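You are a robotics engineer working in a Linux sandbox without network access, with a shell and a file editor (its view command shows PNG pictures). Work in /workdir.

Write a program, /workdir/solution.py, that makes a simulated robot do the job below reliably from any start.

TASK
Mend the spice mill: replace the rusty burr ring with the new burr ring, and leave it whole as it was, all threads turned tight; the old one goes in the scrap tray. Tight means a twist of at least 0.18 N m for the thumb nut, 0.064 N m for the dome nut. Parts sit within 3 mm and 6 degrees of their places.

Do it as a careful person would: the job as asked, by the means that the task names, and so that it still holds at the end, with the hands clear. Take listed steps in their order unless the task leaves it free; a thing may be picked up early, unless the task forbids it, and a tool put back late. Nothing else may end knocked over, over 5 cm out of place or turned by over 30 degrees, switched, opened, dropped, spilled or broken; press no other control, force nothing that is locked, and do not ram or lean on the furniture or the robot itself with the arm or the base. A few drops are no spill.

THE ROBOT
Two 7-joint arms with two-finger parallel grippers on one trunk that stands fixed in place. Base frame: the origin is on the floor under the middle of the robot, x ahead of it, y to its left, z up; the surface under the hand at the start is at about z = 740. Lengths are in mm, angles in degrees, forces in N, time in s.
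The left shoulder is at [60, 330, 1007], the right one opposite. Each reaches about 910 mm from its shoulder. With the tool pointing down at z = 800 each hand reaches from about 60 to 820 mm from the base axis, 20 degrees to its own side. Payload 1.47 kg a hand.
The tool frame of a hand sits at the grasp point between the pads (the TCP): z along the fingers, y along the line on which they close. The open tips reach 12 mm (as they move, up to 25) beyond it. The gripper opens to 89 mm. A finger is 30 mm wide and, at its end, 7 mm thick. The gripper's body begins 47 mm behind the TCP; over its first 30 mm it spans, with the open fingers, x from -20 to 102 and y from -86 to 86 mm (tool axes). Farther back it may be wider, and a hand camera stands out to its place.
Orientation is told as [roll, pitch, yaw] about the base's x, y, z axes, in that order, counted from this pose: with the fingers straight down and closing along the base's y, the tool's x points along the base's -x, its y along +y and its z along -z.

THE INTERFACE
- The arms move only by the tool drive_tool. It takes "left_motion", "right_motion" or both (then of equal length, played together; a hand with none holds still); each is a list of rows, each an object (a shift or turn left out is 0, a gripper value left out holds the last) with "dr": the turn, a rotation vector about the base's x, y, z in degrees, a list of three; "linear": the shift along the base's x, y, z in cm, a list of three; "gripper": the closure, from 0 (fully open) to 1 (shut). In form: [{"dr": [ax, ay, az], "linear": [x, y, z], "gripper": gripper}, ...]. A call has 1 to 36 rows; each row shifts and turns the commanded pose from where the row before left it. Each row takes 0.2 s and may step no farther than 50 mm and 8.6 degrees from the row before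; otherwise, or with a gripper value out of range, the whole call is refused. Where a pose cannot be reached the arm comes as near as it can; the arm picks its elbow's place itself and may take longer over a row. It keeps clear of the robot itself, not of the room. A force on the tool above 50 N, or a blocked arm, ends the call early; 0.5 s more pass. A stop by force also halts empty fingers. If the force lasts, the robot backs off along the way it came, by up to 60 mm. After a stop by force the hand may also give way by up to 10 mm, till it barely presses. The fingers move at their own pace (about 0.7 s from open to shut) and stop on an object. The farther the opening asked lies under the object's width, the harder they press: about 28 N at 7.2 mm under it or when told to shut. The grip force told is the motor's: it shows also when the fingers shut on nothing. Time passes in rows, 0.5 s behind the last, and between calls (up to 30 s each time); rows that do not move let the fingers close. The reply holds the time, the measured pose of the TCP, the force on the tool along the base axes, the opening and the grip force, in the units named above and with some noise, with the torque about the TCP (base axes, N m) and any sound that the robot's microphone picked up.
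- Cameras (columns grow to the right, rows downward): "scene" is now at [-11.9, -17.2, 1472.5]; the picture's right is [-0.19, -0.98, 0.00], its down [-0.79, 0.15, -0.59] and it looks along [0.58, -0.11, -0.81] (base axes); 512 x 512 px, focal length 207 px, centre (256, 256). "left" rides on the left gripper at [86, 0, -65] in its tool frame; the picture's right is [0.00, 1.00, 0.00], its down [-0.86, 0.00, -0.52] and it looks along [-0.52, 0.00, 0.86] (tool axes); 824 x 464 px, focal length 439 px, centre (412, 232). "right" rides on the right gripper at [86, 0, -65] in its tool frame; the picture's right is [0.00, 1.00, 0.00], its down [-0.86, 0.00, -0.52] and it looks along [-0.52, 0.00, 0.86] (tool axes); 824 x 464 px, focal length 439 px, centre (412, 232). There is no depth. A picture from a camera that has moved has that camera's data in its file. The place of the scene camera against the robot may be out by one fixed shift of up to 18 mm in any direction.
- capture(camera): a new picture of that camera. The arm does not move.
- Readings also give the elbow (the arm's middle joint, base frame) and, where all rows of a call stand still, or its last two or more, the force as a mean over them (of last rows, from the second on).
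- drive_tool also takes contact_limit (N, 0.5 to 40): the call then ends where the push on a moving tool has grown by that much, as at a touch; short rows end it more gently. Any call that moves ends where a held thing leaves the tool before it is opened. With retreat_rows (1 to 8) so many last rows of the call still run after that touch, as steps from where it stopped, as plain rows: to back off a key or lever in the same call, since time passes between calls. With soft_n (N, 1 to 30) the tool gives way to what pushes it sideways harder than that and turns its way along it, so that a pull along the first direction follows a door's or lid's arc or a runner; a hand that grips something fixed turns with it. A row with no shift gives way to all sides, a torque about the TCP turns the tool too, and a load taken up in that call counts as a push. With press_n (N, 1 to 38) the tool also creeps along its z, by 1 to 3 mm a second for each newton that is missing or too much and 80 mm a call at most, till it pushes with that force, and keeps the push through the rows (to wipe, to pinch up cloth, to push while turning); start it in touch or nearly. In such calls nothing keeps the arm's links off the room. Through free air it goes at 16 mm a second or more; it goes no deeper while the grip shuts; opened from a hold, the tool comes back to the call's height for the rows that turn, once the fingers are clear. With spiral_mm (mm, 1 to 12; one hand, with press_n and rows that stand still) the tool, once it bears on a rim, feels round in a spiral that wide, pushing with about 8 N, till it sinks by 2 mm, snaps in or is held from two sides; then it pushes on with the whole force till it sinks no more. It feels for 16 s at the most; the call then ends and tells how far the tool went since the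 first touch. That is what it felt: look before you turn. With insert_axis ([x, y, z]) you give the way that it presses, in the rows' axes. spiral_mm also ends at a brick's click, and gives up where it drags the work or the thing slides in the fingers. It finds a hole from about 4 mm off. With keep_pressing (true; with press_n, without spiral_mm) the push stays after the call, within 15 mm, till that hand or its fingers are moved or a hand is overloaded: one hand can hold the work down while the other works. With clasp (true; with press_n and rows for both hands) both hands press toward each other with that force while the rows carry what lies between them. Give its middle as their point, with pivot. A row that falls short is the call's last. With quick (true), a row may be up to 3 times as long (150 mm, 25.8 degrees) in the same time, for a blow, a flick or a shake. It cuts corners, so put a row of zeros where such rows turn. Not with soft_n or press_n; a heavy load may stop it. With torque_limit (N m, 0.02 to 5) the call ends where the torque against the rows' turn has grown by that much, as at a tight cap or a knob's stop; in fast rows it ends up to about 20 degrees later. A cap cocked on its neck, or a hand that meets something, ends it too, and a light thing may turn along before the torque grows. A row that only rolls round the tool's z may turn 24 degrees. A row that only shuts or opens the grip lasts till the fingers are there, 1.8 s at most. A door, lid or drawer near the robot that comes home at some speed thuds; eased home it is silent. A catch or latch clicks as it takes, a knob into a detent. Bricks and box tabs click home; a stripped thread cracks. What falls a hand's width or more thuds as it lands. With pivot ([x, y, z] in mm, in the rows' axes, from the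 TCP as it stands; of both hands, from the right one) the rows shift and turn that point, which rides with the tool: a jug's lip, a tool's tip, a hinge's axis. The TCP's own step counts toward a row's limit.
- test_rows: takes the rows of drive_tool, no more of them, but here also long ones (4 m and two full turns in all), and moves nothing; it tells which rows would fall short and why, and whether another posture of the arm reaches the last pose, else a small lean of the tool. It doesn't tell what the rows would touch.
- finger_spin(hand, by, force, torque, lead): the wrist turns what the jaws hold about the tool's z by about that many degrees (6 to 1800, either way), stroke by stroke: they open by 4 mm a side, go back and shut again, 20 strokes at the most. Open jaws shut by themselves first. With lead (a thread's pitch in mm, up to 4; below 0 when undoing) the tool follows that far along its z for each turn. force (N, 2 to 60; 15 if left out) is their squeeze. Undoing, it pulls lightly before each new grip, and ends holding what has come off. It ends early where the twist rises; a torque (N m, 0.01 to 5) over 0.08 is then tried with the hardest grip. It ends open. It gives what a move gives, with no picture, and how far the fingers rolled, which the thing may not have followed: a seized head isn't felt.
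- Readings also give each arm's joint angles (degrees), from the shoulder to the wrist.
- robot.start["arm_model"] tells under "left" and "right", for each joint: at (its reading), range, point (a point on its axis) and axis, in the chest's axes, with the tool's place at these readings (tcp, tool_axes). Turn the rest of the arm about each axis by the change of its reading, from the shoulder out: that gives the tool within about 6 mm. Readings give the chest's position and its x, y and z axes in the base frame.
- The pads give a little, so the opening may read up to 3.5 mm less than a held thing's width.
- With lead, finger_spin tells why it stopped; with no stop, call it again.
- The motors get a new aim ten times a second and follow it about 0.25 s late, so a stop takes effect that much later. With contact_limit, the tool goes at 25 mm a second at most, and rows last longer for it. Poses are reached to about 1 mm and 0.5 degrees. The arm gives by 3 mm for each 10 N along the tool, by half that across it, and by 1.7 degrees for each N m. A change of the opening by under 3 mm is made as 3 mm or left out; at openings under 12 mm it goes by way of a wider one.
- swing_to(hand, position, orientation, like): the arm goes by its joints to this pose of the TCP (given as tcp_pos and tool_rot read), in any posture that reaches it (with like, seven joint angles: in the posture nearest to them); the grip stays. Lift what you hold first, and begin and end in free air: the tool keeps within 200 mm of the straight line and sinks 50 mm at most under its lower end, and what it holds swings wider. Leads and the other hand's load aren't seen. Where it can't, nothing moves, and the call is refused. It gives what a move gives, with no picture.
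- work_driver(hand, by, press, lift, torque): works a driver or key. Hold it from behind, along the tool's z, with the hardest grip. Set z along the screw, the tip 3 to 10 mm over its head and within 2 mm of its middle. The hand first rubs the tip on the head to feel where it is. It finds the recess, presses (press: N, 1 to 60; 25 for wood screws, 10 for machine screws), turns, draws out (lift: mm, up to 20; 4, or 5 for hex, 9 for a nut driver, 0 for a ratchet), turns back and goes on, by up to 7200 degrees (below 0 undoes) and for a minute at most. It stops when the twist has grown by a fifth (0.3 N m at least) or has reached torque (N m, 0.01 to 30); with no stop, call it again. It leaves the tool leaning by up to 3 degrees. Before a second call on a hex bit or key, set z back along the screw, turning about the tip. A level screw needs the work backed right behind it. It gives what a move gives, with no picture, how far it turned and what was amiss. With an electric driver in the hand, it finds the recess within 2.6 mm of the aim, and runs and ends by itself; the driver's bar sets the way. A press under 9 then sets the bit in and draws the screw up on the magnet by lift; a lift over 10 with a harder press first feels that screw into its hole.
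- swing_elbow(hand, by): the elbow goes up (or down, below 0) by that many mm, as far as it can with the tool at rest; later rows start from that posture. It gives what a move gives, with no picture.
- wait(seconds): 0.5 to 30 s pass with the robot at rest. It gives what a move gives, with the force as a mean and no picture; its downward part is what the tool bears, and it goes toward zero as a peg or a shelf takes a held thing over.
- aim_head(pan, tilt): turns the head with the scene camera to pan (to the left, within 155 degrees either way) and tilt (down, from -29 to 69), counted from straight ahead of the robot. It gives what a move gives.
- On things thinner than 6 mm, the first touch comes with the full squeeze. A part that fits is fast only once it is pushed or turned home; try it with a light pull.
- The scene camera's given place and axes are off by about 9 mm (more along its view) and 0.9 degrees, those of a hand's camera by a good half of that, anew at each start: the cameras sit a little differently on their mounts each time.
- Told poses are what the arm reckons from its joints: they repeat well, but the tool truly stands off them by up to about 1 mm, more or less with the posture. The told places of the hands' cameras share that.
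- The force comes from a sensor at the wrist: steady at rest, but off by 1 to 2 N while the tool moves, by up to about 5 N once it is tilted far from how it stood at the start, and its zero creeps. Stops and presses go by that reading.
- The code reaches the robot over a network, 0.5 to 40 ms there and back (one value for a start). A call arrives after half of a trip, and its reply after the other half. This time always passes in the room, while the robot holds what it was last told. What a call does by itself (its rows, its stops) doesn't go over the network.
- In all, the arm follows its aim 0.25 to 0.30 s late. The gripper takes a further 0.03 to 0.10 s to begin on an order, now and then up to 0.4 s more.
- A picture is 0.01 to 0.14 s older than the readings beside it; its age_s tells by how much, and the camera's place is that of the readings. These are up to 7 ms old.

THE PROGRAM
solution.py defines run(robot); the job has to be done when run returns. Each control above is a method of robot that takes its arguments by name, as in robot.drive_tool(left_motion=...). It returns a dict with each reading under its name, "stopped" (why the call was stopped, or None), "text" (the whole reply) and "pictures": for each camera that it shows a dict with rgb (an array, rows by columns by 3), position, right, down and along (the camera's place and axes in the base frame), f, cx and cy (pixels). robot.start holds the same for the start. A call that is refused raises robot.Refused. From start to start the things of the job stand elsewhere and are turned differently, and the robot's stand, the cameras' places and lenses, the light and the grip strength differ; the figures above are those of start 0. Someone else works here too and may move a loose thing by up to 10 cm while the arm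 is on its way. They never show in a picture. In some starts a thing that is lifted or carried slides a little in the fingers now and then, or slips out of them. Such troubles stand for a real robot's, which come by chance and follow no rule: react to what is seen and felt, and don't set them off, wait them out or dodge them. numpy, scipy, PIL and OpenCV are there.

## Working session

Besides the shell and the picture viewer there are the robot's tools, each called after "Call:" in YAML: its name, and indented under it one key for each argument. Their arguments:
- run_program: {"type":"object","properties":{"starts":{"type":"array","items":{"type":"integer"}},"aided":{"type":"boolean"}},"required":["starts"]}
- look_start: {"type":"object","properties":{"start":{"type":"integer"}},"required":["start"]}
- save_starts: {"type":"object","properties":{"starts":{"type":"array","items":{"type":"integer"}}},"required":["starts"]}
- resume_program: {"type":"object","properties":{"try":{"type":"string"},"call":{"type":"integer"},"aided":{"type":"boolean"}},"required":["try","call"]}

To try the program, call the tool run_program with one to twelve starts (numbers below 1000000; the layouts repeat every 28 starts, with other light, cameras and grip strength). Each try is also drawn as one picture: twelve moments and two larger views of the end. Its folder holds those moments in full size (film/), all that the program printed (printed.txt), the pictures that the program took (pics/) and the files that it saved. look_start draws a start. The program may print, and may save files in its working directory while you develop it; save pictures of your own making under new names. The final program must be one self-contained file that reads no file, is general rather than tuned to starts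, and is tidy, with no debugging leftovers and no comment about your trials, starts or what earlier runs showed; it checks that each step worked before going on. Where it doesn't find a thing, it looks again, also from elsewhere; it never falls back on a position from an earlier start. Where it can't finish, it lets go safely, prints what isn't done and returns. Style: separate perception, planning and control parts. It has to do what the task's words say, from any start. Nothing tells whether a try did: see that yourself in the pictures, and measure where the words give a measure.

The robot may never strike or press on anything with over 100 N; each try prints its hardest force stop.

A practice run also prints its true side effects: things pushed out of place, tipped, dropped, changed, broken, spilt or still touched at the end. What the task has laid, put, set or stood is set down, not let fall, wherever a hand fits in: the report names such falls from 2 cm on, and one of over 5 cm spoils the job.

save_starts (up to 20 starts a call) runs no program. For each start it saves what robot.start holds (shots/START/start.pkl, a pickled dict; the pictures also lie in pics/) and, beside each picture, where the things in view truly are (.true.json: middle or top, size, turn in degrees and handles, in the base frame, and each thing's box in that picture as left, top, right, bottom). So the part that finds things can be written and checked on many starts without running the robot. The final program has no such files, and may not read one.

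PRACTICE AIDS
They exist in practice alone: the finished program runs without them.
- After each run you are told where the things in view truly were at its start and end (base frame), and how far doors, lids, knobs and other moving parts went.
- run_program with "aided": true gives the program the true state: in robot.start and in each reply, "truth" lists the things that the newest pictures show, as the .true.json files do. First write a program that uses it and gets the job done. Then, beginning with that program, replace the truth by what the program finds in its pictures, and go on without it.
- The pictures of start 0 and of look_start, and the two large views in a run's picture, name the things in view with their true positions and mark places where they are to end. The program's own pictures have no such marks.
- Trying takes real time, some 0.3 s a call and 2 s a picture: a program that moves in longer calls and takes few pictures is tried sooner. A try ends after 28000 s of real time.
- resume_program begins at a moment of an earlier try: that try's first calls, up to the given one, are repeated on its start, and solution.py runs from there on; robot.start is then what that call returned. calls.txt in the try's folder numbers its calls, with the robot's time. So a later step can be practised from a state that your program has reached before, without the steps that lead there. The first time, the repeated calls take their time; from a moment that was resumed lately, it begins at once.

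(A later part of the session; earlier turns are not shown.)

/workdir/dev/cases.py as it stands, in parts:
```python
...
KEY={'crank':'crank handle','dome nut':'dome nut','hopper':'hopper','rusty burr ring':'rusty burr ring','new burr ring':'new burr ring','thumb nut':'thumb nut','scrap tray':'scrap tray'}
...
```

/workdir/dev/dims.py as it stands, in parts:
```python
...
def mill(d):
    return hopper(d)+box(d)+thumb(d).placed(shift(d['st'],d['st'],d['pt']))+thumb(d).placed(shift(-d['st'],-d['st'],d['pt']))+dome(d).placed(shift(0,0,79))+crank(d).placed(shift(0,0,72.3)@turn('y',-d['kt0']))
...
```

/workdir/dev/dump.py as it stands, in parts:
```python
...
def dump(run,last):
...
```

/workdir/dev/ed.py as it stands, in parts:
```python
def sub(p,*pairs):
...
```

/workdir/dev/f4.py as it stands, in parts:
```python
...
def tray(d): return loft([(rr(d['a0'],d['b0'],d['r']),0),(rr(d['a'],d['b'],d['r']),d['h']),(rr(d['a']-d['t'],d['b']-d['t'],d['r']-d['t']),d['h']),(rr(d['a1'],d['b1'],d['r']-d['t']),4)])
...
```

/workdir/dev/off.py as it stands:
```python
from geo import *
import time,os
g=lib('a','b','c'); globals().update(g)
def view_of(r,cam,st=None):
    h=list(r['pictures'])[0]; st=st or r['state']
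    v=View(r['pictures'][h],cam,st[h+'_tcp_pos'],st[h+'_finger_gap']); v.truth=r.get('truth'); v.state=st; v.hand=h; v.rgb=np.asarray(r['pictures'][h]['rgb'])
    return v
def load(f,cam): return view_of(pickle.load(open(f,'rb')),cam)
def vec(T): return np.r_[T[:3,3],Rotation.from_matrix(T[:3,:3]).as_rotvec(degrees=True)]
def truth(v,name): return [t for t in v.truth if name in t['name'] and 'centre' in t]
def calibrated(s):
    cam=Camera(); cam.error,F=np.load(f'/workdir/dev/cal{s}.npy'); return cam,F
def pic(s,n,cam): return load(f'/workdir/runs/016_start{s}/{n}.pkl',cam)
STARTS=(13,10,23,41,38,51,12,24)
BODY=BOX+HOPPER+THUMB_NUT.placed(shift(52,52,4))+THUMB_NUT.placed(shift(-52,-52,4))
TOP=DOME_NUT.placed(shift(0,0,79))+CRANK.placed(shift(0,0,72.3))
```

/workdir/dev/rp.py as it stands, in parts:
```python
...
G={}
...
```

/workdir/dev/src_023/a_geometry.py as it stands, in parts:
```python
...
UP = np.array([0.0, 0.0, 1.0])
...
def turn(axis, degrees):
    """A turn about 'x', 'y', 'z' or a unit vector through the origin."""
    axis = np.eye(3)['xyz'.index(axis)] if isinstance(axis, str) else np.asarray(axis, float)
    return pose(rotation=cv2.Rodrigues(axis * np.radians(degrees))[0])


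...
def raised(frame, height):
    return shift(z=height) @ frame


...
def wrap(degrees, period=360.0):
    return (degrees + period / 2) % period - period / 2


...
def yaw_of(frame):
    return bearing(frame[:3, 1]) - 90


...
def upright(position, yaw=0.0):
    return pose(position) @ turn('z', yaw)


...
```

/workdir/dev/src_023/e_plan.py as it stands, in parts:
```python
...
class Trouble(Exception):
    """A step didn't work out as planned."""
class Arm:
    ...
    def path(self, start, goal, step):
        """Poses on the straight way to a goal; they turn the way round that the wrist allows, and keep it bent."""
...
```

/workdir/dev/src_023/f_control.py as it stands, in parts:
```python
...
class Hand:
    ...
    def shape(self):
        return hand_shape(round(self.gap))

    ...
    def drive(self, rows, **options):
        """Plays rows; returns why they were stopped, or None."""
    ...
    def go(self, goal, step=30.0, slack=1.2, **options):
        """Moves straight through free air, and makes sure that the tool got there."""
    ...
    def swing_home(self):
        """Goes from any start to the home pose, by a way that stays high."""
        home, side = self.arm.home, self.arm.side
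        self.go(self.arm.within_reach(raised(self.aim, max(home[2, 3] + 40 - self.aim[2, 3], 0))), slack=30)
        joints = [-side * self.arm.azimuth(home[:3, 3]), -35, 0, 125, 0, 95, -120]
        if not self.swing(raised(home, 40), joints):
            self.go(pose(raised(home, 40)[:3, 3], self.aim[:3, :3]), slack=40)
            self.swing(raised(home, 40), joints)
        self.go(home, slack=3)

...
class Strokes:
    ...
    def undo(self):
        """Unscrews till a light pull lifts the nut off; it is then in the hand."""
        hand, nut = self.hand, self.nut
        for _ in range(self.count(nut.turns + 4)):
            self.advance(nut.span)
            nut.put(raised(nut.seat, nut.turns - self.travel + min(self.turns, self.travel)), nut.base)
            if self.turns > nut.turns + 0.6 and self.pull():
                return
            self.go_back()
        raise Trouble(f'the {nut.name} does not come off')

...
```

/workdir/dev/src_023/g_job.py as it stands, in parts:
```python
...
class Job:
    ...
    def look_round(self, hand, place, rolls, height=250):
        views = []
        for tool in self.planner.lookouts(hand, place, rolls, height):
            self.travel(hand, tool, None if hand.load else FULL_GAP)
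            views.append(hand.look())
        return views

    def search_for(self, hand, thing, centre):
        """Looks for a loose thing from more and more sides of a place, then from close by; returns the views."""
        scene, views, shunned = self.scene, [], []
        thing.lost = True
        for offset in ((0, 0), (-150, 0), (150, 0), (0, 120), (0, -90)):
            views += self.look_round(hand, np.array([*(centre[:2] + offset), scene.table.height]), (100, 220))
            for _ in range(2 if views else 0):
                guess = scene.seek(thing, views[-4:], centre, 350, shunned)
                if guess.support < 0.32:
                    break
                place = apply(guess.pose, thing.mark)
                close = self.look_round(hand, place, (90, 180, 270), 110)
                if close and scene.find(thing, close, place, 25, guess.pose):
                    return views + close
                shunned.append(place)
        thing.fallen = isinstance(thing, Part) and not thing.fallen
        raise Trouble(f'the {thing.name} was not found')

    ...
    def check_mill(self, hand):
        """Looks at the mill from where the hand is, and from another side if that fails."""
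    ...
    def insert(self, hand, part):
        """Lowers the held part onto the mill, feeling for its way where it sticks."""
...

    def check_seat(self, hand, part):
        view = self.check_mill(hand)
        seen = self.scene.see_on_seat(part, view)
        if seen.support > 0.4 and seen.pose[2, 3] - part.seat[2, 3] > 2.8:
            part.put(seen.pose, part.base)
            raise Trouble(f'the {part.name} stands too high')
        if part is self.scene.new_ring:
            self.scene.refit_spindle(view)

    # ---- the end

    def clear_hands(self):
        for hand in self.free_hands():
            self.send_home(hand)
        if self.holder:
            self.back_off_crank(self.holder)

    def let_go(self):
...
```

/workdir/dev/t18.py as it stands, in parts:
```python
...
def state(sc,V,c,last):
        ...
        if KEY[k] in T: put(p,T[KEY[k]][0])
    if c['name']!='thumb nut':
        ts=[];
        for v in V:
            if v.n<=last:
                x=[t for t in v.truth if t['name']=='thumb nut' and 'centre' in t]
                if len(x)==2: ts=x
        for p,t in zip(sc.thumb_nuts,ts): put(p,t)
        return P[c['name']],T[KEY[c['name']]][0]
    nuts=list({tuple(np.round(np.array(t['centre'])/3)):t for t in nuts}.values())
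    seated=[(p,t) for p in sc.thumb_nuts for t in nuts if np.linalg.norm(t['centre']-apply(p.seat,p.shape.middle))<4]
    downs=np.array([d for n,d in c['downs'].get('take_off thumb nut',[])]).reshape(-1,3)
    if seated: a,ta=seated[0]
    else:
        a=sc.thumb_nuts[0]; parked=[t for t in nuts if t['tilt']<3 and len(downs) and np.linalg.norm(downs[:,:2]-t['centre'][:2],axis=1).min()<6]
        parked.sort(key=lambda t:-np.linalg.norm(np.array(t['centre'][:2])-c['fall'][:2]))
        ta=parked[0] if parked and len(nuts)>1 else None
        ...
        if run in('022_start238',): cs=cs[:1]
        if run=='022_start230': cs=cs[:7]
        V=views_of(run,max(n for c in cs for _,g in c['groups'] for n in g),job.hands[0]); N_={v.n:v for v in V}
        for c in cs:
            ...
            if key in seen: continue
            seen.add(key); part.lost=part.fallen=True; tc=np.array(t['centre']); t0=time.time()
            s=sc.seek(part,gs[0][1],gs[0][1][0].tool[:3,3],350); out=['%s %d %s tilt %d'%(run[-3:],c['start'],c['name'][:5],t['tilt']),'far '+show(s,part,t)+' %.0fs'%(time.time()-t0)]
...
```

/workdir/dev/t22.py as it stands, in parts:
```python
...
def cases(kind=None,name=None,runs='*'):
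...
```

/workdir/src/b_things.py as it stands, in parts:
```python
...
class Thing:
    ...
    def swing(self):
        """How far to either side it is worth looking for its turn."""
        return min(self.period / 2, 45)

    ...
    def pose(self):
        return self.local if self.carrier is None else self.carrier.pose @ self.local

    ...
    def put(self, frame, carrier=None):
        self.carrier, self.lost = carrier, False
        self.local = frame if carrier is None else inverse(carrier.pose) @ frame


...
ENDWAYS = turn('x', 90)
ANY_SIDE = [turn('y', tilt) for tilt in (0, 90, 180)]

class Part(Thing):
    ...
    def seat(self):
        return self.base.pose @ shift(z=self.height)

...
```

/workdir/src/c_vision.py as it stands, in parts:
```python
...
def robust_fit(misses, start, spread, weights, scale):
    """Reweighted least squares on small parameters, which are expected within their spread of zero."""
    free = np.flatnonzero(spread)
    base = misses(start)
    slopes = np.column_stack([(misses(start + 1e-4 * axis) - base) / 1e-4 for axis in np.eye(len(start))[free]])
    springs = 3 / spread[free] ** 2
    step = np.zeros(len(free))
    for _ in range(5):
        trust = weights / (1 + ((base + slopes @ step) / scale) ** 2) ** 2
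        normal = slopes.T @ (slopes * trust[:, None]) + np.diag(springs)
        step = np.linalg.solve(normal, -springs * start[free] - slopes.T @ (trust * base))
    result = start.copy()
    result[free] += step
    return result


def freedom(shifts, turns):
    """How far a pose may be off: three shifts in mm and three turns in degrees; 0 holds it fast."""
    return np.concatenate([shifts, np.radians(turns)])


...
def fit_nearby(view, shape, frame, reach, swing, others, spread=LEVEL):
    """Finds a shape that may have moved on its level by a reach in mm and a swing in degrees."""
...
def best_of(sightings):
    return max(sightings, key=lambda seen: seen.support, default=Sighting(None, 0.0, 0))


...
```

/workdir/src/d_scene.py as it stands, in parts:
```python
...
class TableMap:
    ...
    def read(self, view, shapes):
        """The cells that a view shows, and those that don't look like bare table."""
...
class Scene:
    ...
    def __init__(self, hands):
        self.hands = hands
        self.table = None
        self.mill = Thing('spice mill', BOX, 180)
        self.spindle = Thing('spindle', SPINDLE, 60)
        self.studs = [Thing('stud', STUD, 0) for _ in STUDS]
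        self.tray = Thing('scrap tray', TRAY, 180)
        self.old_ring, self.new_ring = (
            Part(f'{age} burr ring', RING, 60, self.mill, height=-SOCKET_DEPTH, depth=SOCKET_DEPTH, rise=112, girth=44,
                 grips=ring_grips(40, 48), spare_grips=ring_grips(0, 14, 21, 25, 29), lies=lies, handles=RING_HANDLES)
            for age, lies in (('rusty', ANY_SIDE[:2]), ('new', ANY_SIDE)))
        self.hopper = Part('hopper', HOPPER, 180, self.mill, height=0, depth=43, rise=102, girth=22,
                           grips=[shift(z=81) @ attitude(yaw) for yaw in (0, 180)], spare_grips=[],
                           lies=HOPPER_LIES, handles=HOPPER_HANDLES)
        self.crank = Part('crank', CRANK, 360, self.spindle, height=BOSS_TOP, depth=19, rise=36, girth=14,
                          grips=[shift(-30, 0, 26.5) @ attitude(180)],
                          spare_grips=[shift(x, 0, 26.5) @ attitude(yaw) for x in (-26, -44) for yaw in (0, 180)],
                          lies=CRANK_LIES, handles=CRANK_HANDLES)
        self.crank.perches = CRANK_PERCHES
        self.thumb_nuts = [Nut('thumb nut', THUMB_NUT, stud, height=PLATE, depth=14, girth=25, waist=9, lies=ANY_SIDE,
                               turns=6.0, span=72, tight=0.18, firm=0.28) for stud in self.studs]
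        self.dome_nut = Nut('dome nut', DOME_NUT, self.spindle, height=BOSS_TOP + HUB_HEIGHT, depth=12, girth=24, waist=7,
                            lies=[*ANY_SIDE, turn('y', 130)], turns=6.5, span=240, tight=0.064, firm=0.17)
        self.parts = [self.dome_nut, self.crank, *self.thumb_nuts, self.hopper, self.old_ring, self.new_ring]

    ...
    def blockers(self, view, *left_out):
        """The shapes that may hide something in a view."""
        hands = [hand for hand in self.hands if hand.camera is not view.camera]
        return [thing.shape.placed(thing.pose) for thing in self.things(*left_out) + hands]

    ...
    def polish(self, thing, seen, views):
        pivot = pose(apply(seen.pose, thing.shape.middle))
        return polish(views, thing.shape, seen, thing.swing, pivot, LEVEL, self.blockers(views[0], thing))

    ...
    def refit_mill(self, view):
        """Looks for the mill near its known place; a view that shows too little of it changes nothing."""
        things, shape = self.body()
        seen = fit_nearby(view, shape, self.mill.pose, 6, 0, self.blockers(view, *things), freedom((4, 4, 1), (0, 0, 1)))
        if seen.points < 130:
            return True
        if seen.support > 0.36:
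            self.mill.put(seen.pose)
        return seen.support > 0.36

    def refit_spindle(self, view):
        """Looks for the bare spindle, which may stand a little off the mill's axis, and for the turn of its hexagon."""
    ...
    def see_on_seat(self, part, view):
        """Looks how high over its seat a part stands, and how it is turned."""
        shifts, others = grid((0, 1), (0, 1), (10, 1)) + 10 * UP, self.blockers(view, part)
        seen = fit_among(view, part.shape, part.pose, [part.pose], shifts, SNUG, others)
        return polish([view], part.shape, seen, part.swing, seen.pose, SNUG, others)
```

View /workdir/dev/v.png

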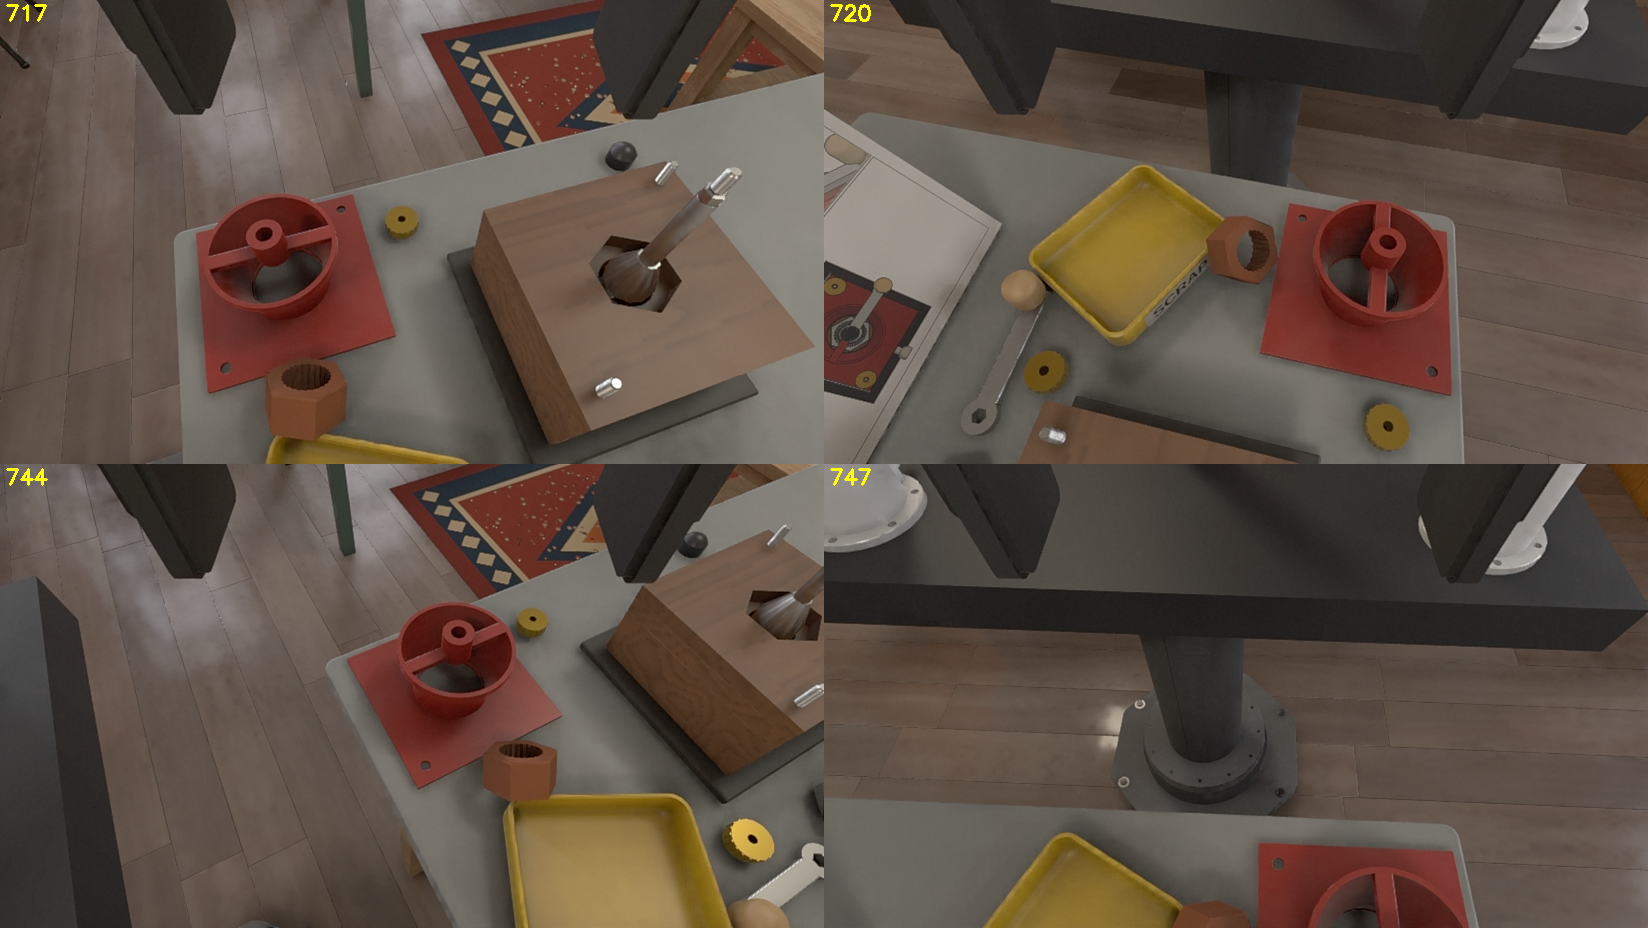

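```bash
cd /workdir; grep -E "^== (set_down|pick_up|take_off|put_on|turn_over)|PRINT|seek|refit thumb" runs/023_start283/log.txt | cut -c1-150 | head -60; cat dev/t12.py
```

```text
  * seek scrap tray -> seen([413.9   8.  739.8] yaw 12.6 tilt 0.0 sup 0.72/2284)  47.3s
  * seek new burr ring -> seen([737.4  67.8 739.8] yaw 29.5 tilt 0.0 sup 0.80/925)  22.1s
== take_off dome nut
== set_down left [708.6 147.  767.1] yaw -150 tilt 0
== take_off crank
PRINT Trying to take off the crank: the right hand did not get where it was sent.
== take_off crank
== set_down left [ 503.9 -108.5  771.4] yaw -181 tilt 15
== take_off thumb nut
== set_down left [ 572.6 -116.4  769.2] yaw -219 tilt 0
== take_off thumb nut
== set_down left [612.2 -92.7 769.1] yaw -249 tilt 0
== take_off hopper
== set_down left [452.2 139.6 820.6] yaw -180 tilt 0
== take_off rusty burr ring
== set_down left [416.1  14.8 793.2] yaw 73 tilt 42
== put_on new burr ring
== pick_up new burr ring choice(4.6 left [-1.1  0.6 39.6] yaw -210 tilt 14)
== set_down left [564.7  60.3 861.9] yaw -210 tilt 14
== pick_up new burr ring choice(0.2 left [ 0.   8.6 41.8] yaw 90 tilt 48)
PRINT Trying to put on the new burr ring: the new burr ring did not go onto its seat.
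== put_on new burr ring
== put_on hopper
== pick_up hopper choice(0.0 left [ 0.  0. 81.] yaw -180 tilt 0)
== put_on thumb nut
PRINT Trying to put on the thumb nut: found no way to take up the thumb nut.
== put_on thumb nut
== turn_over thumb nut
== pick_up thumb nut choice(2.7 left [ 4.   6.9 29. ] yaw 60 tilt 0)
  * refit thumb nut -> True ERR [-0.2  0.1 -0.2] truth yaw 127.0 tilt 0 0.1s
== set_down left [444.6 140.8 769.3] yaw 90 tilt 2
  * seek thumb nut -> seen([444.1 131.8 739.8] yaw -0.2 tilt 0.0 sup 0.68/175) ERR [ 0.7 -0.5 -0. ] truth yaw 120.0 tilt 0 4.6s
  * seek thumb nut -> seen([444.1 131.8 739.8] yaw 0.7 tilt 1.4 sup 0.55/384) ERR [ 0.7 -0.5 -0. ] truth yaw 120.0 tilt 0 4.5s
== pick_up thumb nut choice(0.3 left [ 0.  0. 29.] yaw -240 tilt 0)
  * refit thumb nut -> True ERR [ 0.2  0.1 -0.2] truth yaw 120.0 tilt 0 0.0s
PRINT The thumb nut is tight at 0.32 N m after 6.1 turns.
== put_on thumb nut
== pick_up thumb nut choice(2.9 left [ 0.  0. 29.] yaw -180 tilt 0)
  * refit thumb nut -> True ERR [-0.3 -0.4 -0.2] truth yaw -33.0 tilt 0 0.0s
PRINT Trying to put on the thumb nut: the thumb nut slipped out of the fingers.
== put_on thumb nut
  * seek thumb nut -> seen([544.5 -87.3 753.8] yaw 4.4 tilt 180.0 sup 0.62/239) ERR [ 35.1 -53.9  94.8] truth yaw 59.0 tilt 0 5.7s
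  * seek thumb nut -> seen([544.7 -87.  753.8] yaw -5.8 tilt 180.0 sup 0.63/511) ERR [ 35.1 -53.9  94.8] truth yaw 59.0 tilt 0 4.4s
== turn_over thumb nut
== pick_up thumb nut choice(14.4 left [  8.4  -4.8 -16.7] yaw -30 tilt 20)
  * refit thumb nut -> True ERR [ 0.2  0.  -0.2] truth yaw -145.0 tilt 180 0.1s
== set_down left [410.4 103.3 769.4] yaw 30 tilt 66
  * seek thumb nut -> seen([396.8  93.3 751.2] yaw -153.6 tilt 90.0 sup 0.68/167) ERR [-2.3  1.5  1.8] truth yaw -63.0 tilt 90 4.3s
  * seek thumb nut -> seen([397.2  93.  751.9] yaw -154.0 tilt 90.5 sup 0.68/400) ERR [-2.3  1.5  1.8] truth yaw -63.0 tilt 90 3.8s
== turn_over thumb nut
== pick_up thumb nut choice(5.4 left [-22.    0.    8.8] yaw -180 tilt 89)
  * refit thumb nut -> True ERR [ 0.2 -0.1 -0.2] truth yaw -63.0 tilt 90 0.1s
== set_down left [405.1 100.9 766.9] yaw 30 tilt 62
  * seek thumb nut -> seen([393.7  94.4 739.8] yaw -1.8 tilt 0.0 sup 0.64/177) ERR [-5.3 -3.5  5.2] truth yaw 6.0 tilt 0 4.2s
  * seek thumb nut -> seen([393.9  94.5 739.8] yaw 0.4 tilt 0.0 sup 0.70/380) ERR [-5.3 -3.5  5.2] truth yaw 6.0 tilt 0 3.6s
== pick_up thumb nut choice(0.9 left [ 0.  0. 29.] yaw -210 tilt 0)
  * refit thumb nut -> True ERR [-0.4 -0.4 -0.2] truth yaw 6.0 tilt 0 0.0s
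PRINT The thumb nut is tight at 0.29 N m after 6.1 turns.
== put_on crank
== pick_up crank choice(0.6 left [-30.    0.   26.5] yaw -180 tilt 0)
from off import *
import json,types
g=lib('a','b','c','d','e','f'); globals().update(g)
class FH:
    def __init__(s,st,side): s.side=side; s.arm=Arm(st,side); s.camera=Camera(); s.pose=s.aim=s.arm.home; s.load=None; s.shape=hand_shape(89)
def allthings(i):
    out={}
    for f in glob.glob(f'/workdir/shots/{i}/pics/*.true.json'):
        tj=json.load(open(f)); tj=tj['things'] if isinstance(tj,dict) else tj
        for t in tj:
            if 'centre' in t: out[t['name']]=t
    return out
ims=[]
for i in [int(a) for a in sys.argv[1:]] or range(28):
    st=pickle.load(open(f'/workdir/shots/{i}/start.pkl','rb')); T=allthings(i); t0=time.time()
    hs=[FH(st,'left'),FH(st,'right')]; hs[0].camera.calibrated=True
    sc=Scene(hs); pl=Planner(sc); m=np.array([*T['hopper']['centre'][:2],822.])
    sc.assume_whole_mill(pose(m)); sc.crank.put(sc.crank.seat@turn('y',-2.6),sc.spindle)
    sc.tray.put(upright([*T['scrap tray']['centre'][:2],740],T['scrap tray']['yaw']))
    n=T['new burr ring']; sc.new_ring.put(upright([*n['centre'][:2],740],n['yaw']))
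    sc.map_table([]); tb=sc.table; rel=tb.cells-m
    foot=-182
    tb.bare=(rel[...,0]>-262)&(rel[...,0]<300)&(rel[...,1]>foot+8)&(rel[...,1]<153)&(tb.distance_from(tb.tops(sc.things())>740)>8)
    tb.room=tb.distance_from(~tb.bare); tb.strangeness=tb.strangeness_beyond(tb.bare|(tb.distance_from(tb.tops(sc.things())>740)<24))
    tb.inland=tb.distance_from(~((rel[...,0]>-262)&(rel[...,0]<450)&(rel[...,1]>foot-25)&(rel[...,1]<153)))
    out=[f'{i} m{m[:2]} r{n["centre"][:2]-m[:2]}']
    try:
        pl.share_work(); w=pl.worker; h=sc.other_hand(w); w.camera.calibrated=True; hold=cheapest(pl.holds(h),''); h.pose=hold.tool; out.append(f'W{w.side[0]} hold{hold.cost:.1f}')
        for part in sc.parts[:5]:
            if part is sc.dome_nut: hand=w; tool=pl.stroke_end(w,part,1)
            elif isinstance(part,Nut): hand=pl.thumb_nut_hand(part); tool=hand.arm.within_reach(pl.stroke_end(hand,part,1))
            else:
                h.pose=h.arm.home; c,hand,grip=pl.grip_on_mill(part); tool=part.pose@grip
            hand.camera.calibrated=True
            hand.pose=hand.aim=tool; part.put(part.pose,hand); hand.load=part; hand.pose=hand.aim=raised(tool,part.rise)
            goal=cheapest([pl.parking(hand,part,inverse(part.local),pl.reserved(part))],'park '+part.name).tool; r=pl.route(hand,raised(goal,HOVER),part.girth)
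            P=goal@part.local; c=pl.grip_cost(hand,pl.obstacles_for(hand,part),part,P,inverse(part.local))
            out.append(f'{part.name[:2]} {hand.side[0]} {(apply(P,part.shape.middle)-m)[:2].round()} y{yaw_of(goal):.0f} c{c:.1f}')
            part.put(P); hand.load=None; hand.pose=hand.aim=hand.arm.home
        c,hand,grip=pl.grip_on_mill(sc.old_ring); tool=sc.old_ring.pose@grip; ts=cheapest(pl.tray_spots(hand,grip),'tray')
        out.append(f'old {hand.side[0]} y{yaw_of(tool):.0f} c{c:.1f} tray y{yaw_of(ts.tool):.0f}'); sc.old_ring.put(ts.tool@inverse(grip))
        c,hand,grip=pl.grip_on_table(sc.new_ring,True); out.append(f'new {hand.side[0]} y{yaw_of(sc.new_ring.pose@grip):.0f} c{c:.1f} L{180-tilt_of(grip):.0f}')
        if tilt_of(grip)>145:
            t=pl.ledge(hand,grip); sc.new_ring.put(t@inverse(grip)); c,hand,grip=pl.grip_on_table(sc.new_ring,True); out.append(f'ledge {(sc.new_ring.pose[:3,3]-m).round()} {hand.side[0]} y{yaw_of(sc.new_ring.pose@grip):.0f} c{c:.1f} L{180-tilt_of(grip):.0f}')
        sc.new_ring.put(sc.new_ring.seat,sc.mill)
        for part in sc.parts[4::-1]:
            hands=[w] if part in (sc.dome_nut,sc.crank) else [pl.thumb_nut_hand(part)] if isinstance(part,Nut) else hs
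            if part is sc.dome_nut: h.pose=hold.tool
            c,hand,grip=pl.grip_on_table(part,True); out.append(f'{part.name[:2]}{c:.1f}'+('' if any(grip is g for g in part.grips) else 'SPARE')); part.put(part.seat,part.base)
    except Trouble as e: out.append('TROUBLE '+str(e))
    print(*out,'%.0fs'%(time.time()-t0),sep='|',flush=True)
    im=np.zeros(tb.bare.shape+(3,),np.uint8); im[tb.bare]=(70,110,70); tp=tb.tops(sc.things())-740; im[tp>0]=np.clip(100+tp[tp>0],0,255)[:,None]*np.array([1,.6,.4])
    ims.append(cv2.resize(im[215:65:-1,190:90:-1],None,fx=1.7,fy=1.7,interpolation=cv2.INTER_NEAREST))
mont(ims,7)
```

```bash
cd /workdir; python - <<'E'
import sys; sys.path.insert(0,'dev')
from ed import sub
sub('src/d_scene.py',
('''        seen = fit_nearby(view, shape, self.mill.pose, 6, 0, self.blockers(view, *things), freedom((4, 4, 1), (0, 0, 1)))
        if seen.points < 130:
            return True
''','''        others, spread = self.blockers(view, *things), freedom((4, 4, 1), (0, 0, 1))
        seen = fit_nearby(view, shape, self.mill.pose, 6, 0, others, spread)
        if seen.points < 130:
            return True
        seen = polish([view], shape, seen, 4, seen.pose, spread, others)
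'''),
("for age, lies in (('rusty', ANY_SIDE[:2]), ('new', ANY_SIDE)))","for age, lies in (('rusty', ANY_SIDE[:3]), ('new', ANY_SIDE)))"),
("lies=[*ANY_SIDE, turn('y', 130)], turns=6.5","lies=ANY_SIDE, turns=6.5"))
sub('src/b_things.py',("for tilt in (0, 90, 180)]","for tilt in (0, 45, 90, 130, 180)]"))
sub('src/f_control.py',
(('''        if not self.swing(raised(home, 40), joints):''','''        self.go(home, slack=3)'''),'''        for _ in range(5):
            if self.swing(raised(home, 40), joints):
                break
            self.drive([{'linear': ((raised(home, 40) - self.aim)[:3, 3] / 200).tolist()}] * 8)
'''),
('''            nut.put(raised(nut.seat, nut.turns - self.travel + min(self.turns, self.travel)), nut.base)
''','''            height = nut.turns - self.travel + min(self.turns, self.travel)
            nut.put(upright(nut.seat[:3, 3] + height * UP, yaw_of(hand.aim)), nut.base)
'''))
sub('src/g_job.py',
("close = self.look_round(hand, place, (90, 180, 270), 110)","close = self.look_closely(hand, thing, place)"),
('''    def search_for(self, hand, thing, centre):''','''    def look_closely(self, hand, thing, place):
        return self.look_round(hand, place, (90, 180, 270), max(110, 3 * thing.shape.radius))

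    def search_for(self, hand, thing, centre):'''),
(('''    def check_seat(self, hand, part):''','''    # ---- the end'''),'''    def check_seat(self, hand, part):
        """Makes sure by eye, from more sides if need be, that a part sits in its place."""
        scene, view = self.scene, self.check_mill(hand)
        seen = scene.see_on_seat(part, view)
        if seen.support < 0.45:
            seen = best_of(scene.see_on_seat(part, other) for other in self.look_closely(hand, part, part.centre))
        if seen.support < 0.45:
            part.lost = part.fallen = True
            raise Trouble(f'the {part.name} was not seen on its seat')
        askew = part is scene.hopper and abs(wrap(yaw_of(seen.pose) - yaw_of(part.seat), part.period)) > 3.5
        if askew or seen.pose[2, 3] - part.seat[2, 3] > 2.8:
            part.put(seen.pose, part.base)
            raise Trouble(f'the {part.name} does not sit in its place')
        if part is scene.new_ring:
            scene.refit_spindle(view)

'''))
E
cd dev; cat > t23.py <<'E'
from t22 import *
last=[]
for fn in ('fit_nearby','polish'):
    def mk(f):
        def w(*a,**k): r=f(*a,**k); last.append(r); return r
        return w
    G[fn]=mk(G[fn])
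rows=[]
for f in sorted(glob.glob('fits/*.pkl'))[int(sys.argv[1])::2]:
    out,pics=pickle.load(open(f,'rb'))
    for k,c in enumerate([c for c in out if c['kind']=='refit_mill'][:40]): c['name']=str(k)
    pickle.dump((out,pics),open('/tmp/x%s.pkl'%sys.argv[1],'wb'))
    for c,sc,th,v in cases('refit_mill',None,'../../../tmp/x'+sys.argv[1]):
        last.clear(); ok=sc.refit_mill(v); q=[q for q in c['truth'] if q['name']=='burr spindle' and 'centre' in q]
        if len(last)<2 or not q: continue
        e=[np.linalg.norm((s.pose[:3,3]-q[0]['centre'])[:2]) for s in last]
        rows.append((last[0].support,last[1].support,*e))
        if last[0] is not last[1] or last[1].support<0.5: print(c['run'],c['n'],'%.2f %.2f e %.1f %.1f yaw %.1f %.1f'%(*rows[-1],yaw_of(last[0].pose),yaw_of(last[1].pose)),last[1].points)
print(len(rows),np.median(rows,0))
E
(OMP_NUM_THREADS=1 python t23.py 0 > /tmp/a0 2>&1 &); OMP_NUM_THREADS=1 python t23.py 1; sleep 10; cat /tmp/a0
```

```text
020_start114 1158 0.42 0.56 e 1.6 1.0 yaw -0.7 -1.7 214
020_start114 8180 0.22 0.22 e 12.9 12.9 yaw -2.0 -2.0 185
020_start114 8183 0.24 0.24 e 18.7 18.7 yaw -1.8 -1.8 245
020_start127 4180 0.22 0.22 e 28.7 28.7 yaw 1.1 1.1 236
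020_start127 4183 0.23 0.23 e 29.0 29.0 yaw 1.6 1.6 272
020_start127 8718 0.22 0.22 e 33.9 33.9 yaw -15.0 -15.0 224
020_start127 8721 0.24 0.29 e 33.2 30.1 yaw -15.6 -17.7 271
020_start127 8728 0.30 0.30 e 8.3 8.3 yaw -28.3 -28.3 243
020_start127 8732 0.29 0.34 e 4.2 2.6 yaw -29.2 -25.8 268
020_start127 8748 0.25 0.25 e 10.6 10.6 yaw -28.3 -28.3 226
020_start127 8751 0.34 0.34 e 4.1 4.1 yaw -28.4 -28.4 260
023_start284 443 0.61 0.64 e 0.6 0.8 yaw -0.4 0.2 246
023_start296 715 0.54 0.61 e 2.3 1.3 yaw 0.3 0.8 189
023_start305 420 0.49 0.49 e 0.5 0.5 yaw -0.7 -0.7 257
023_start305 434 0.45 0.45 e 1.9 1.9 yaw -0.0 -0.0 169
023_start305 537 0.46 0.46 e 0.8 0.8 yaw -0.2 -0.2 218
023_start305 550 0.33 0.47 e 1.4 2.7 yaw -0.1 -1.7 160
023_start305 551 0.32 0.47 e 1.8 2.4 yaw -0.0 -1.9 156
023_start305 682 0.47 0.47 e 0.4 0.4 yaw -1.3 -1.3 197
023_start305 687 0.48 0.53 e 0.4 0.5 yaw -0.7 -2.8 258
023_start305 730 0.47 0.54 e 0.1 0.0 yaw 0.4 -3.0 222
185 [0.7 0.7 0.7 0.7]
020_start112 6093 0.24 0.24 e 35.0 35.0 yaw -0.1 -0.1 234
020_start112 6097 0.21 0.26 e 35.0 30.7 yaw -0.2 4.4 216
020_start115 1504 0.49 0.49 e 0.7 0.7 yaw -0.8 -0.8 171
020_start115 1606 0.42 0.42 e 2.1 2.1 yaw -1.6 -1.6 207
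020_start115 1610 0.47 0.47 e 2.2 2.2 yaw -1.7 -1.7 224
020_start115 1700 0.47 0.47 e 2.3 2.3 yaw -1.7 -1.7 167
020_start115 7194 0.26 0.26 e 15.4 15.4 yaw -2.2 -2.2 227
020_start115 7199 0.27 0.27 e 30.2 30.2 yaw -1.7 -1.7 266
020_start115 7207 0.47 0.47 e 1.1 1.1 yaw -2.5 -2.5 218
020_start115 8007 0.44 0.44 e 1.1 1.1 yaw -2.3 -2.3 214
020_start128 5536 0.42 0.53 e 0.7 0.9 yaw 0.8 2.9 167
020_start128 8824 0.46 0.54 e 1.5 1.5 yaw 3.3 5.0 169
023_start294 507 0.60 0.65 e 2.4 1.2 yaw -0.2 -0.4 180
023_start298 583 0.60 0.64 e 1.2 0.2 yaw 0.3 1.2 265
185 [0.7 0.7 0.9 0.9]
```

```bash
cd /workdir/dev; python - <<'E'
s=open('t18.py').read()
s=s.replace("        return P[c['name']],T[KEY[c['name']]][0]","        return {**P,'scrap tray':sc.tray}[c['name']],T[KEY[c['name']]][0]")
s=s.replace("seen.add(key); part.lost=part.fallen=True;","seen.add(key); part.lost=True; part.fallen=part is not sc.tray; sc.tray.lost=run=='023_start306';")
s=s.replace("if run=='022_start230': cs=cs[:7]","if run=='022_start230': cs=cs[:7]\n        if run=='023_start306': cs=cs[:7]")
open('t18.py','w').write(s)
E
(OMP_NUM_THREADS=1 python t18.py 0/2 > /tmp/a0 2>&1 &); (OMP_NUM_THREADS=1 python t18.py 1/2 > /tmp/a1 2>&1 &) ; sleep 570; cat /tmp/a0 /tmp/a1 | wc -l
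```

```text
60
```

```bash
sleep 45; pgrep -af t18.py; cat /tmp/a0 /tmp/a1 | cut -c1-190
```

```text
112 426 thumb tilt 0 | far ok  0.73/226 e1 dt1 10s | close ok  0.76/400 e0 dt1
127 495 new b tilt 0 | far ok  0.72/415 e2 dt0 27s | close ok  0.75/1078 e2 dt0
201 191 thumb tilt 0 | far ok  0.60/166 e1 dt0 8s | close ok  0.66/341 e1 dt0
201 420 thumb tilt 0 | far ok  0.51/68 e1 dt0 8s | decoy BAD 0.43/112 e206 dt27
205 193 thumb tilt 0 | far ok  0.65/174 e1 dt0 12s | close ok  0.69/378 e1 dt0
205 222 thumb tilt 0 | far ok  0.56/135 e2 dt0 12s | close ok  0.70/389 e2 dt0
226 309 rusty tilt 14 | far ok  0.74/529 e1 dt1 19s | decoy none | decoy BAD 0.25/892 e377 dt78 | close ok  0.76/981 e1 dt0
226 391 new b tilt 0 | far ok  0.74/215 e0 dt0 32s | close ok  0.70/1099 e0 dt0
226 458 thumb tilt 180 | far ok  0.59/243 e0 dt0 9s | close ok  0.60/545 e0 dt0 | decoy none | decoy none
226 578 thumb tilt 180 | far ok  0.62/246 e0 dt0 9s | close ok  0.58/561 e0 dt0
226 614 thumb tilt 90 | far ok  0.64/169 e1 dt-1 9s | decoy BAD 0.28/302 e59 dt0
226 679 thumb tilt 0 | far ok  0.63/174 e0 dt0 9s | close ok  0.73/387 e0 dt0
226 804 thumb tilt 0 | far ok  0.64/173 e0 dt0 8s | close ok  0.71/394 e1 dt0
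230 86 dome  tilt 87 | far ok  0.59/93 e1 dt3 9s | close ok  0.62/187 e1 dt3
230 127 dome  tilt 127 | far ok  0.63/137 e1 dt-1 11s | close ok  0.70/318 e1 dt-1
230 190 dome  tilt 87 | far ok  0.52/111 e2 dt3 13s | close ok  0.61/270 e2 dt-0
230 230 dome  tilt 0 | far ok  0.62/95 e1 dt0 10s | close ok  0.77/227 e1 dt1
230 279 crank tilt 25 | far ok  0.62/804 e1 dt0 6s | decoy none | decoy none
233 276 thumb tilt 0 | far ok  0.55/172 e0 dt0 7s | close ok  0.57/356 e1 dt0
239 113 crank tilt 77 | far BAD 0.67/357 e2 dt18 4s
239 266 crank tilt 0 | far ok  0.68/480 e0 dt0 4s | close ok  0.71/1014 e1 dt0
239 299 crank tilt 0 | far ok  0.72/478 e1 dt0 5s | close ok  0.74/1032 e1 dt0
239 572 new b tilt 18 | far BAD 0.56/145 e216 dt111 26s | close ok  0.65/836 e1 dt-1
244 107 crank tilt 77 | far ok  0.65/419 e0 dt-1 5s | decoy none | close ok  0.70/1221 e1 dt0
244 152 crank tilt 0 | far ok  0.74/483 e0 dt0 4s | close ok  0.76/1051 e1 dt0
244 188 crank tilt 0 | far ok  0.74/488 e1 dt0 4s | close ok  0.74/1022 e0 dt0
244 218 crank tilt 6 | far ok  0.67/470 e0 dt2 5s | close ok  0.76/946 e1 dt0
283 441 thumb tilt 0 | far ok  0.67/176 e0 dt0 5s | close ok  0.51/387 e0 dt0
283 563 thumb tilt 180 | far ok  0.62/239 e1 dt0 8s | close ok  0.63/511 e0 dt0
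283 603 thumb tilt 90 | far ok  0.68/167 e1 dt0 6s | close ok  0.67/399 e0 dt1
283 638 thumb tilt 0 | far ok  0.64/176 e1 dt0 7s | close ok  0.71/380 e1 dt0
023_start296 520 no truth
296 559 thumb tilt 180 | far ok  0.61/254 e0 dt0 6s | close ok  0.59/593 e0 dt0
296 597 thumb tilt 0 | far ok  0.64/184 e0 dt0 6s | close ok  0.69/410 e0 dt0
114 516 hoppe tilt 0 | far ok  0.69/673 e1 dt0 10s | close ok  0.75/1077 e1 dt0
196 488 thumb tilt 0 | far ok  0.50/176 e1 dt0 9s | close ok  0.59/417 e1 dt0
203 103 crank tilt 77 | far ok  0.64/451 e2 dt10 6s | decoy BAD 0.15/932 e222 dt-71
218 188 thumb tilt 24 | far ok  0.61/128 e1 dt-7 9s | close ok  0.67/244 e1 dt-3
228 403 new b tilt 0 | far ok  0.74/639 e1 dt0 26s | close ok  0.69/1144 e1 dt0
228 738 dome  tilt 0 | far ok  0.64/93 e1 dt0 9s | close ok  0.70/220 e1 dt0
022_start232 195 no truth
232 235 thumb tilt 180 | far ok  0.58/254 e1 dt0 10s | close ok  0.54/584 e1 dt0
232 277 thumb tilt 180 | far ok  0.55/256 e1 dt0 10s | close ok  0.54/580 e1 dt0
232 313 thumb tilt 90 | far ok  0.60/170 e1 dt0 10s | close ok  0.65/407 e1 dt2
232 351 thumb tilt 0 | far ok  0.64/177 e2 dt0 10s | close ok  0.65/408 e1 dt0
232 571 thumb tilt 0 | far ok  0.60/179 e2 dt0 9s | decoy BAD 0.17/366 e40 dt90
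238 321 rusty tilt 0 | far ok  0.77/499 e1 dt1 18s | decoy none | decoy BAD 0.23/904 e156 dt90 | close ok  0.78/842 e1 dt0
242 295 hoppe tilt 0 | far ok  0.71/776 e0 dt0 9s | close ok  0.73/1166 e0 dt0
022_start242 507 no truth
242 544 thumb tilt 180 | far ok  0.46/241 e1 dt0 7s | decoy BAD 0.38/298 e241 dt-100
242 602 thumb tilt 180 | far ok  0.46/238 e1 dt0 8s | decoy BAD 0.33/250 e188 dt-90
242 663 thumb tilt 90 | far ok  0.55/169 e1 dt-2 7s | close ok  0.58/390 e1 dt-1
242 700 thumb tilt 0 | far ok  0.54/171 e3 dt5 7s | close ok  0.59/380 e1 dt0
282 613 dome  tilt 0 | far BAD 0.50/69 e3 dt180 9s | close ok  0.75/222 e1 dt1
282 648 crank tilt 17 | far ok  0.67/803 e1 dt0 6s | close ok  0.69/1084 e1 dt0
286 346 new b tilt 0 | far ok  0.69/517 e2 dt1 18s | close ok  0.68/1166 e1 dt0
306 321 scrap tilt 0 | far ok  0.72/846 e1 dt0 2s | decoy BAD 0.28/1142 e97 dt0 | close ok  0.55/1292 e1 dt0 | close ok  0.53/1262 e1 dt0
306 399 rusty tilt 71 | far BAD 0.39/383 e119 dt19 12s | decoy BAD 0.36/792 e128 dt19 | decoy BAD 0.25/1124 e200 dt-71 | decoy BAD 0.35/931 e120 dt18
306 513 rusty tilt 0 | far ok  0.82/528 e1 dt0 9s | close ok  0.72/1178 e1 dt0
306 712 rusty tilt 134 | far BAD 0.54/476 e1 dt-89 12s | decoy BAD 0.23/910 e98 dt-44 | decoy BAD 0.35/936 e107 dt-44 | decoy BAD 0.31/885 e103 dt-44
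```

```bash
cd /workdir; grep -B2 "refit .* -> False" runs/02[0-3]*/log.txt | grep -v "capture\|^--" | cut -c1-175 | sed 's/log.txt//; s/runs.//' ; grep -B1 "refit dome nut -> True" runs/02[0-3]*/log.txt | grep -A1 "sup 0.[45]" | cut -c1-175; grep -B1 "refit_held dome nut" runs/02[0-3]*/log.txt | grep -A1 "sup 0.[23]" | cut -c1-175
```

```text
021_start218/-  * fit_among -> seen([460.9 157.3 741.8] yaw 8.1 tilt 15.7 sup 0.33/161)  0.1s
021_start218/:  * refit thumb nut -> False ERR [-0.1  0.2 -0.5] truth yaw 60.0 tilt 24 0.1s
021_start218/-  * fit_among -> seen([462.1 162.6 739.6] yaw 6.1 tilt 0.0 sup 0.33/154)  0.0s
021_start218/:  * refit thumb nut -> False ERR [ 0.7  1.9 -2.4] truth yaw 60.0 tilt 24 0.0s
022_start226/-  * fit_among -> seen([480.   39.9 740.1] yaw -0.2 tilt 0.0 sup 0.12/168)  0.1s
022_start226/:  * refit thumb nut -> False ERR [43.1 30.3  0.1] truth yaw -112.0 tilt 180 0.1s
022_start226/-  * fit_among -> seen([415.6  51.3 754.7] yaw -268.4 tilt 84.0 sup 0.36/125)  0.1s
022_start226/:  * refit thumb nut -> False ERR [-4.3 40.4  3.4] truth yaw 88.0 tilt 90 0.1s
022_start230/-  * fit_among -> seen([500.4 144.8 743.6] yaw 0.8 tilt 20.8 sup 0.43/98)  0.1s
022_start230/:  * refit dome nut -> False ERR [ 0.4 -0.9  1.9] truth yaw 16.0 tilt 127 0.1s
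022_start230/-  * fit_among -> seen([712.2 200.8 757.8] yaw -178.6 tilt 102.6 sup 0.34/341)  0.2s
022_start230/:  * refit crank -> False ERR [ 121.7  191.4 -149.7] truth yaw -180.0 tilt 25 0.2s
022_start230/-  * fit_among -> seen([903.  186.4 753.7] yaw -4.7 tilt 82.8 sup 0.35/439)  0.3s
022_start230/:  * refit crank -> False ERR [ 302.8  185.8 -147.3] truth yaw -180.0 tilt 25 0.3s
022_start239/-  * fit_among -> seen([366.1 -99.2 740.3] yaw 11.8 tilt 0.0 sup 0.10/273)  0.1s
022_start239/:  * refit crank -> False ERR [-167.6 -113.5    6.1] truth yaw -175.0 tilt 77 0.1s
022_start242/-  * fit_among -> seen([505.3 -51.4 754.3] yaw -257.8 tilt 83.3 sup 0.34/86)  0.1s
022_start242/:  * refit thumb nut -> False ERR [ -84.8 -112.7  -77.9] truth yaw 87.0 tilt 0 0.1s
022_start242/-  * fit_among -> seen([532.2  43.5 755.8] yaw -142.0 tilt 83.4 sup 0.41/112)  0.1s
022_start242/:  * refit thumb nut -> False ERR [-75.3 -27.8 -76.4] truth yaw 87.0 tilt 0 0.1s
022_start244/-  * fit_among -> seen([452.  -46.3 753.2] yaw 2.7 tilt 88.5 sup 0.30/288)  0.4s
022_start244/:  * refit crank -> False ERR [-14.7  -0.6 -11.3] truth yaw -157.0 tilt 6 0.4s
022_start244/-  * fit_among -> seen([457.9 -33.  750.5] yaw 13.8 tilt 77.0 sup 0.41/255)  0.1s
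022_start244/:  * refit crank -> False ERR [ -5.5   3.6 -10. ] truth yaw -157.0 tilt 6 0.1s
023_start282/-  * fit_among -> seen([664.  271.7 739.9] yaw -60.8 tilt 0.0 sup 0.13/94)  0.0s
023_start282/:  * refit dome nut -> False ERR [-25.9  75.9  -0.2] truth yaw -118.0 tilt 0 0.0s
023_start306/-  * refit_held rusty burr ring -> . ERR [-0.4 -0.9 -1.1] truth yaw 178.0 tilt 0 0.1s
023_start306/-  * fit_among -> seen([474.8   8.9 739.5] yaw -212.1 tilt 0.0 sup 0.42/254)  0.1s
023_start306/:  * refit scrap tray -> False ERR [-1.1 -1.6 -1. ] truth yaw 150.0 tilt 0 0.1s
runs/022_start230/log.txt-  * fit_among -> seen([672.1 120.9 750.8] yaw -39.7 tilt 90.0 sup 0.56/102)  0.1s
runs/022_start230/log.txt:  * refit dome nut -> True ERR [-1.3 -0.5 -1.2] truth yaw -136.0 tilt 87 0.1s
--
runs/022_start230/log.txt-  * fit_among -> seen([500.9 143.7 744.6] yaw -14.8 tilt 26.3 sup 0.46/92)  0.1s
runs/022_start230/log.txt:  * refit dome nut -> True ERR [ 0.6 -0.9  2.5] truth yaw 16.0 tilt 127 0.1s
runs/022_start228/log.txt-  * fit_among -> seen([647.1 -24.9 939.5] yaw -184.8 tilt 16.2 sup 0.37/104)  0.1s
runs/022_start228/log.txt:  * refit_held dome nut -> . ERR [ 2.6  0.9 -1.3] truth yaw 141.0 tilt 5 0.1s
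--
runs/022_start230/log.txt-  * fit_among -> seen([ 533.6 -116.   786. ] yaw -61.3 tilt 2.5 sup 0.27/123)  0.1s
runs/022_start230/log.txt:  * refit_held dome nut -> . ERR [-0.2 -3.8  1.5] truth yaw -26.0 tilt 107 0.1s
```

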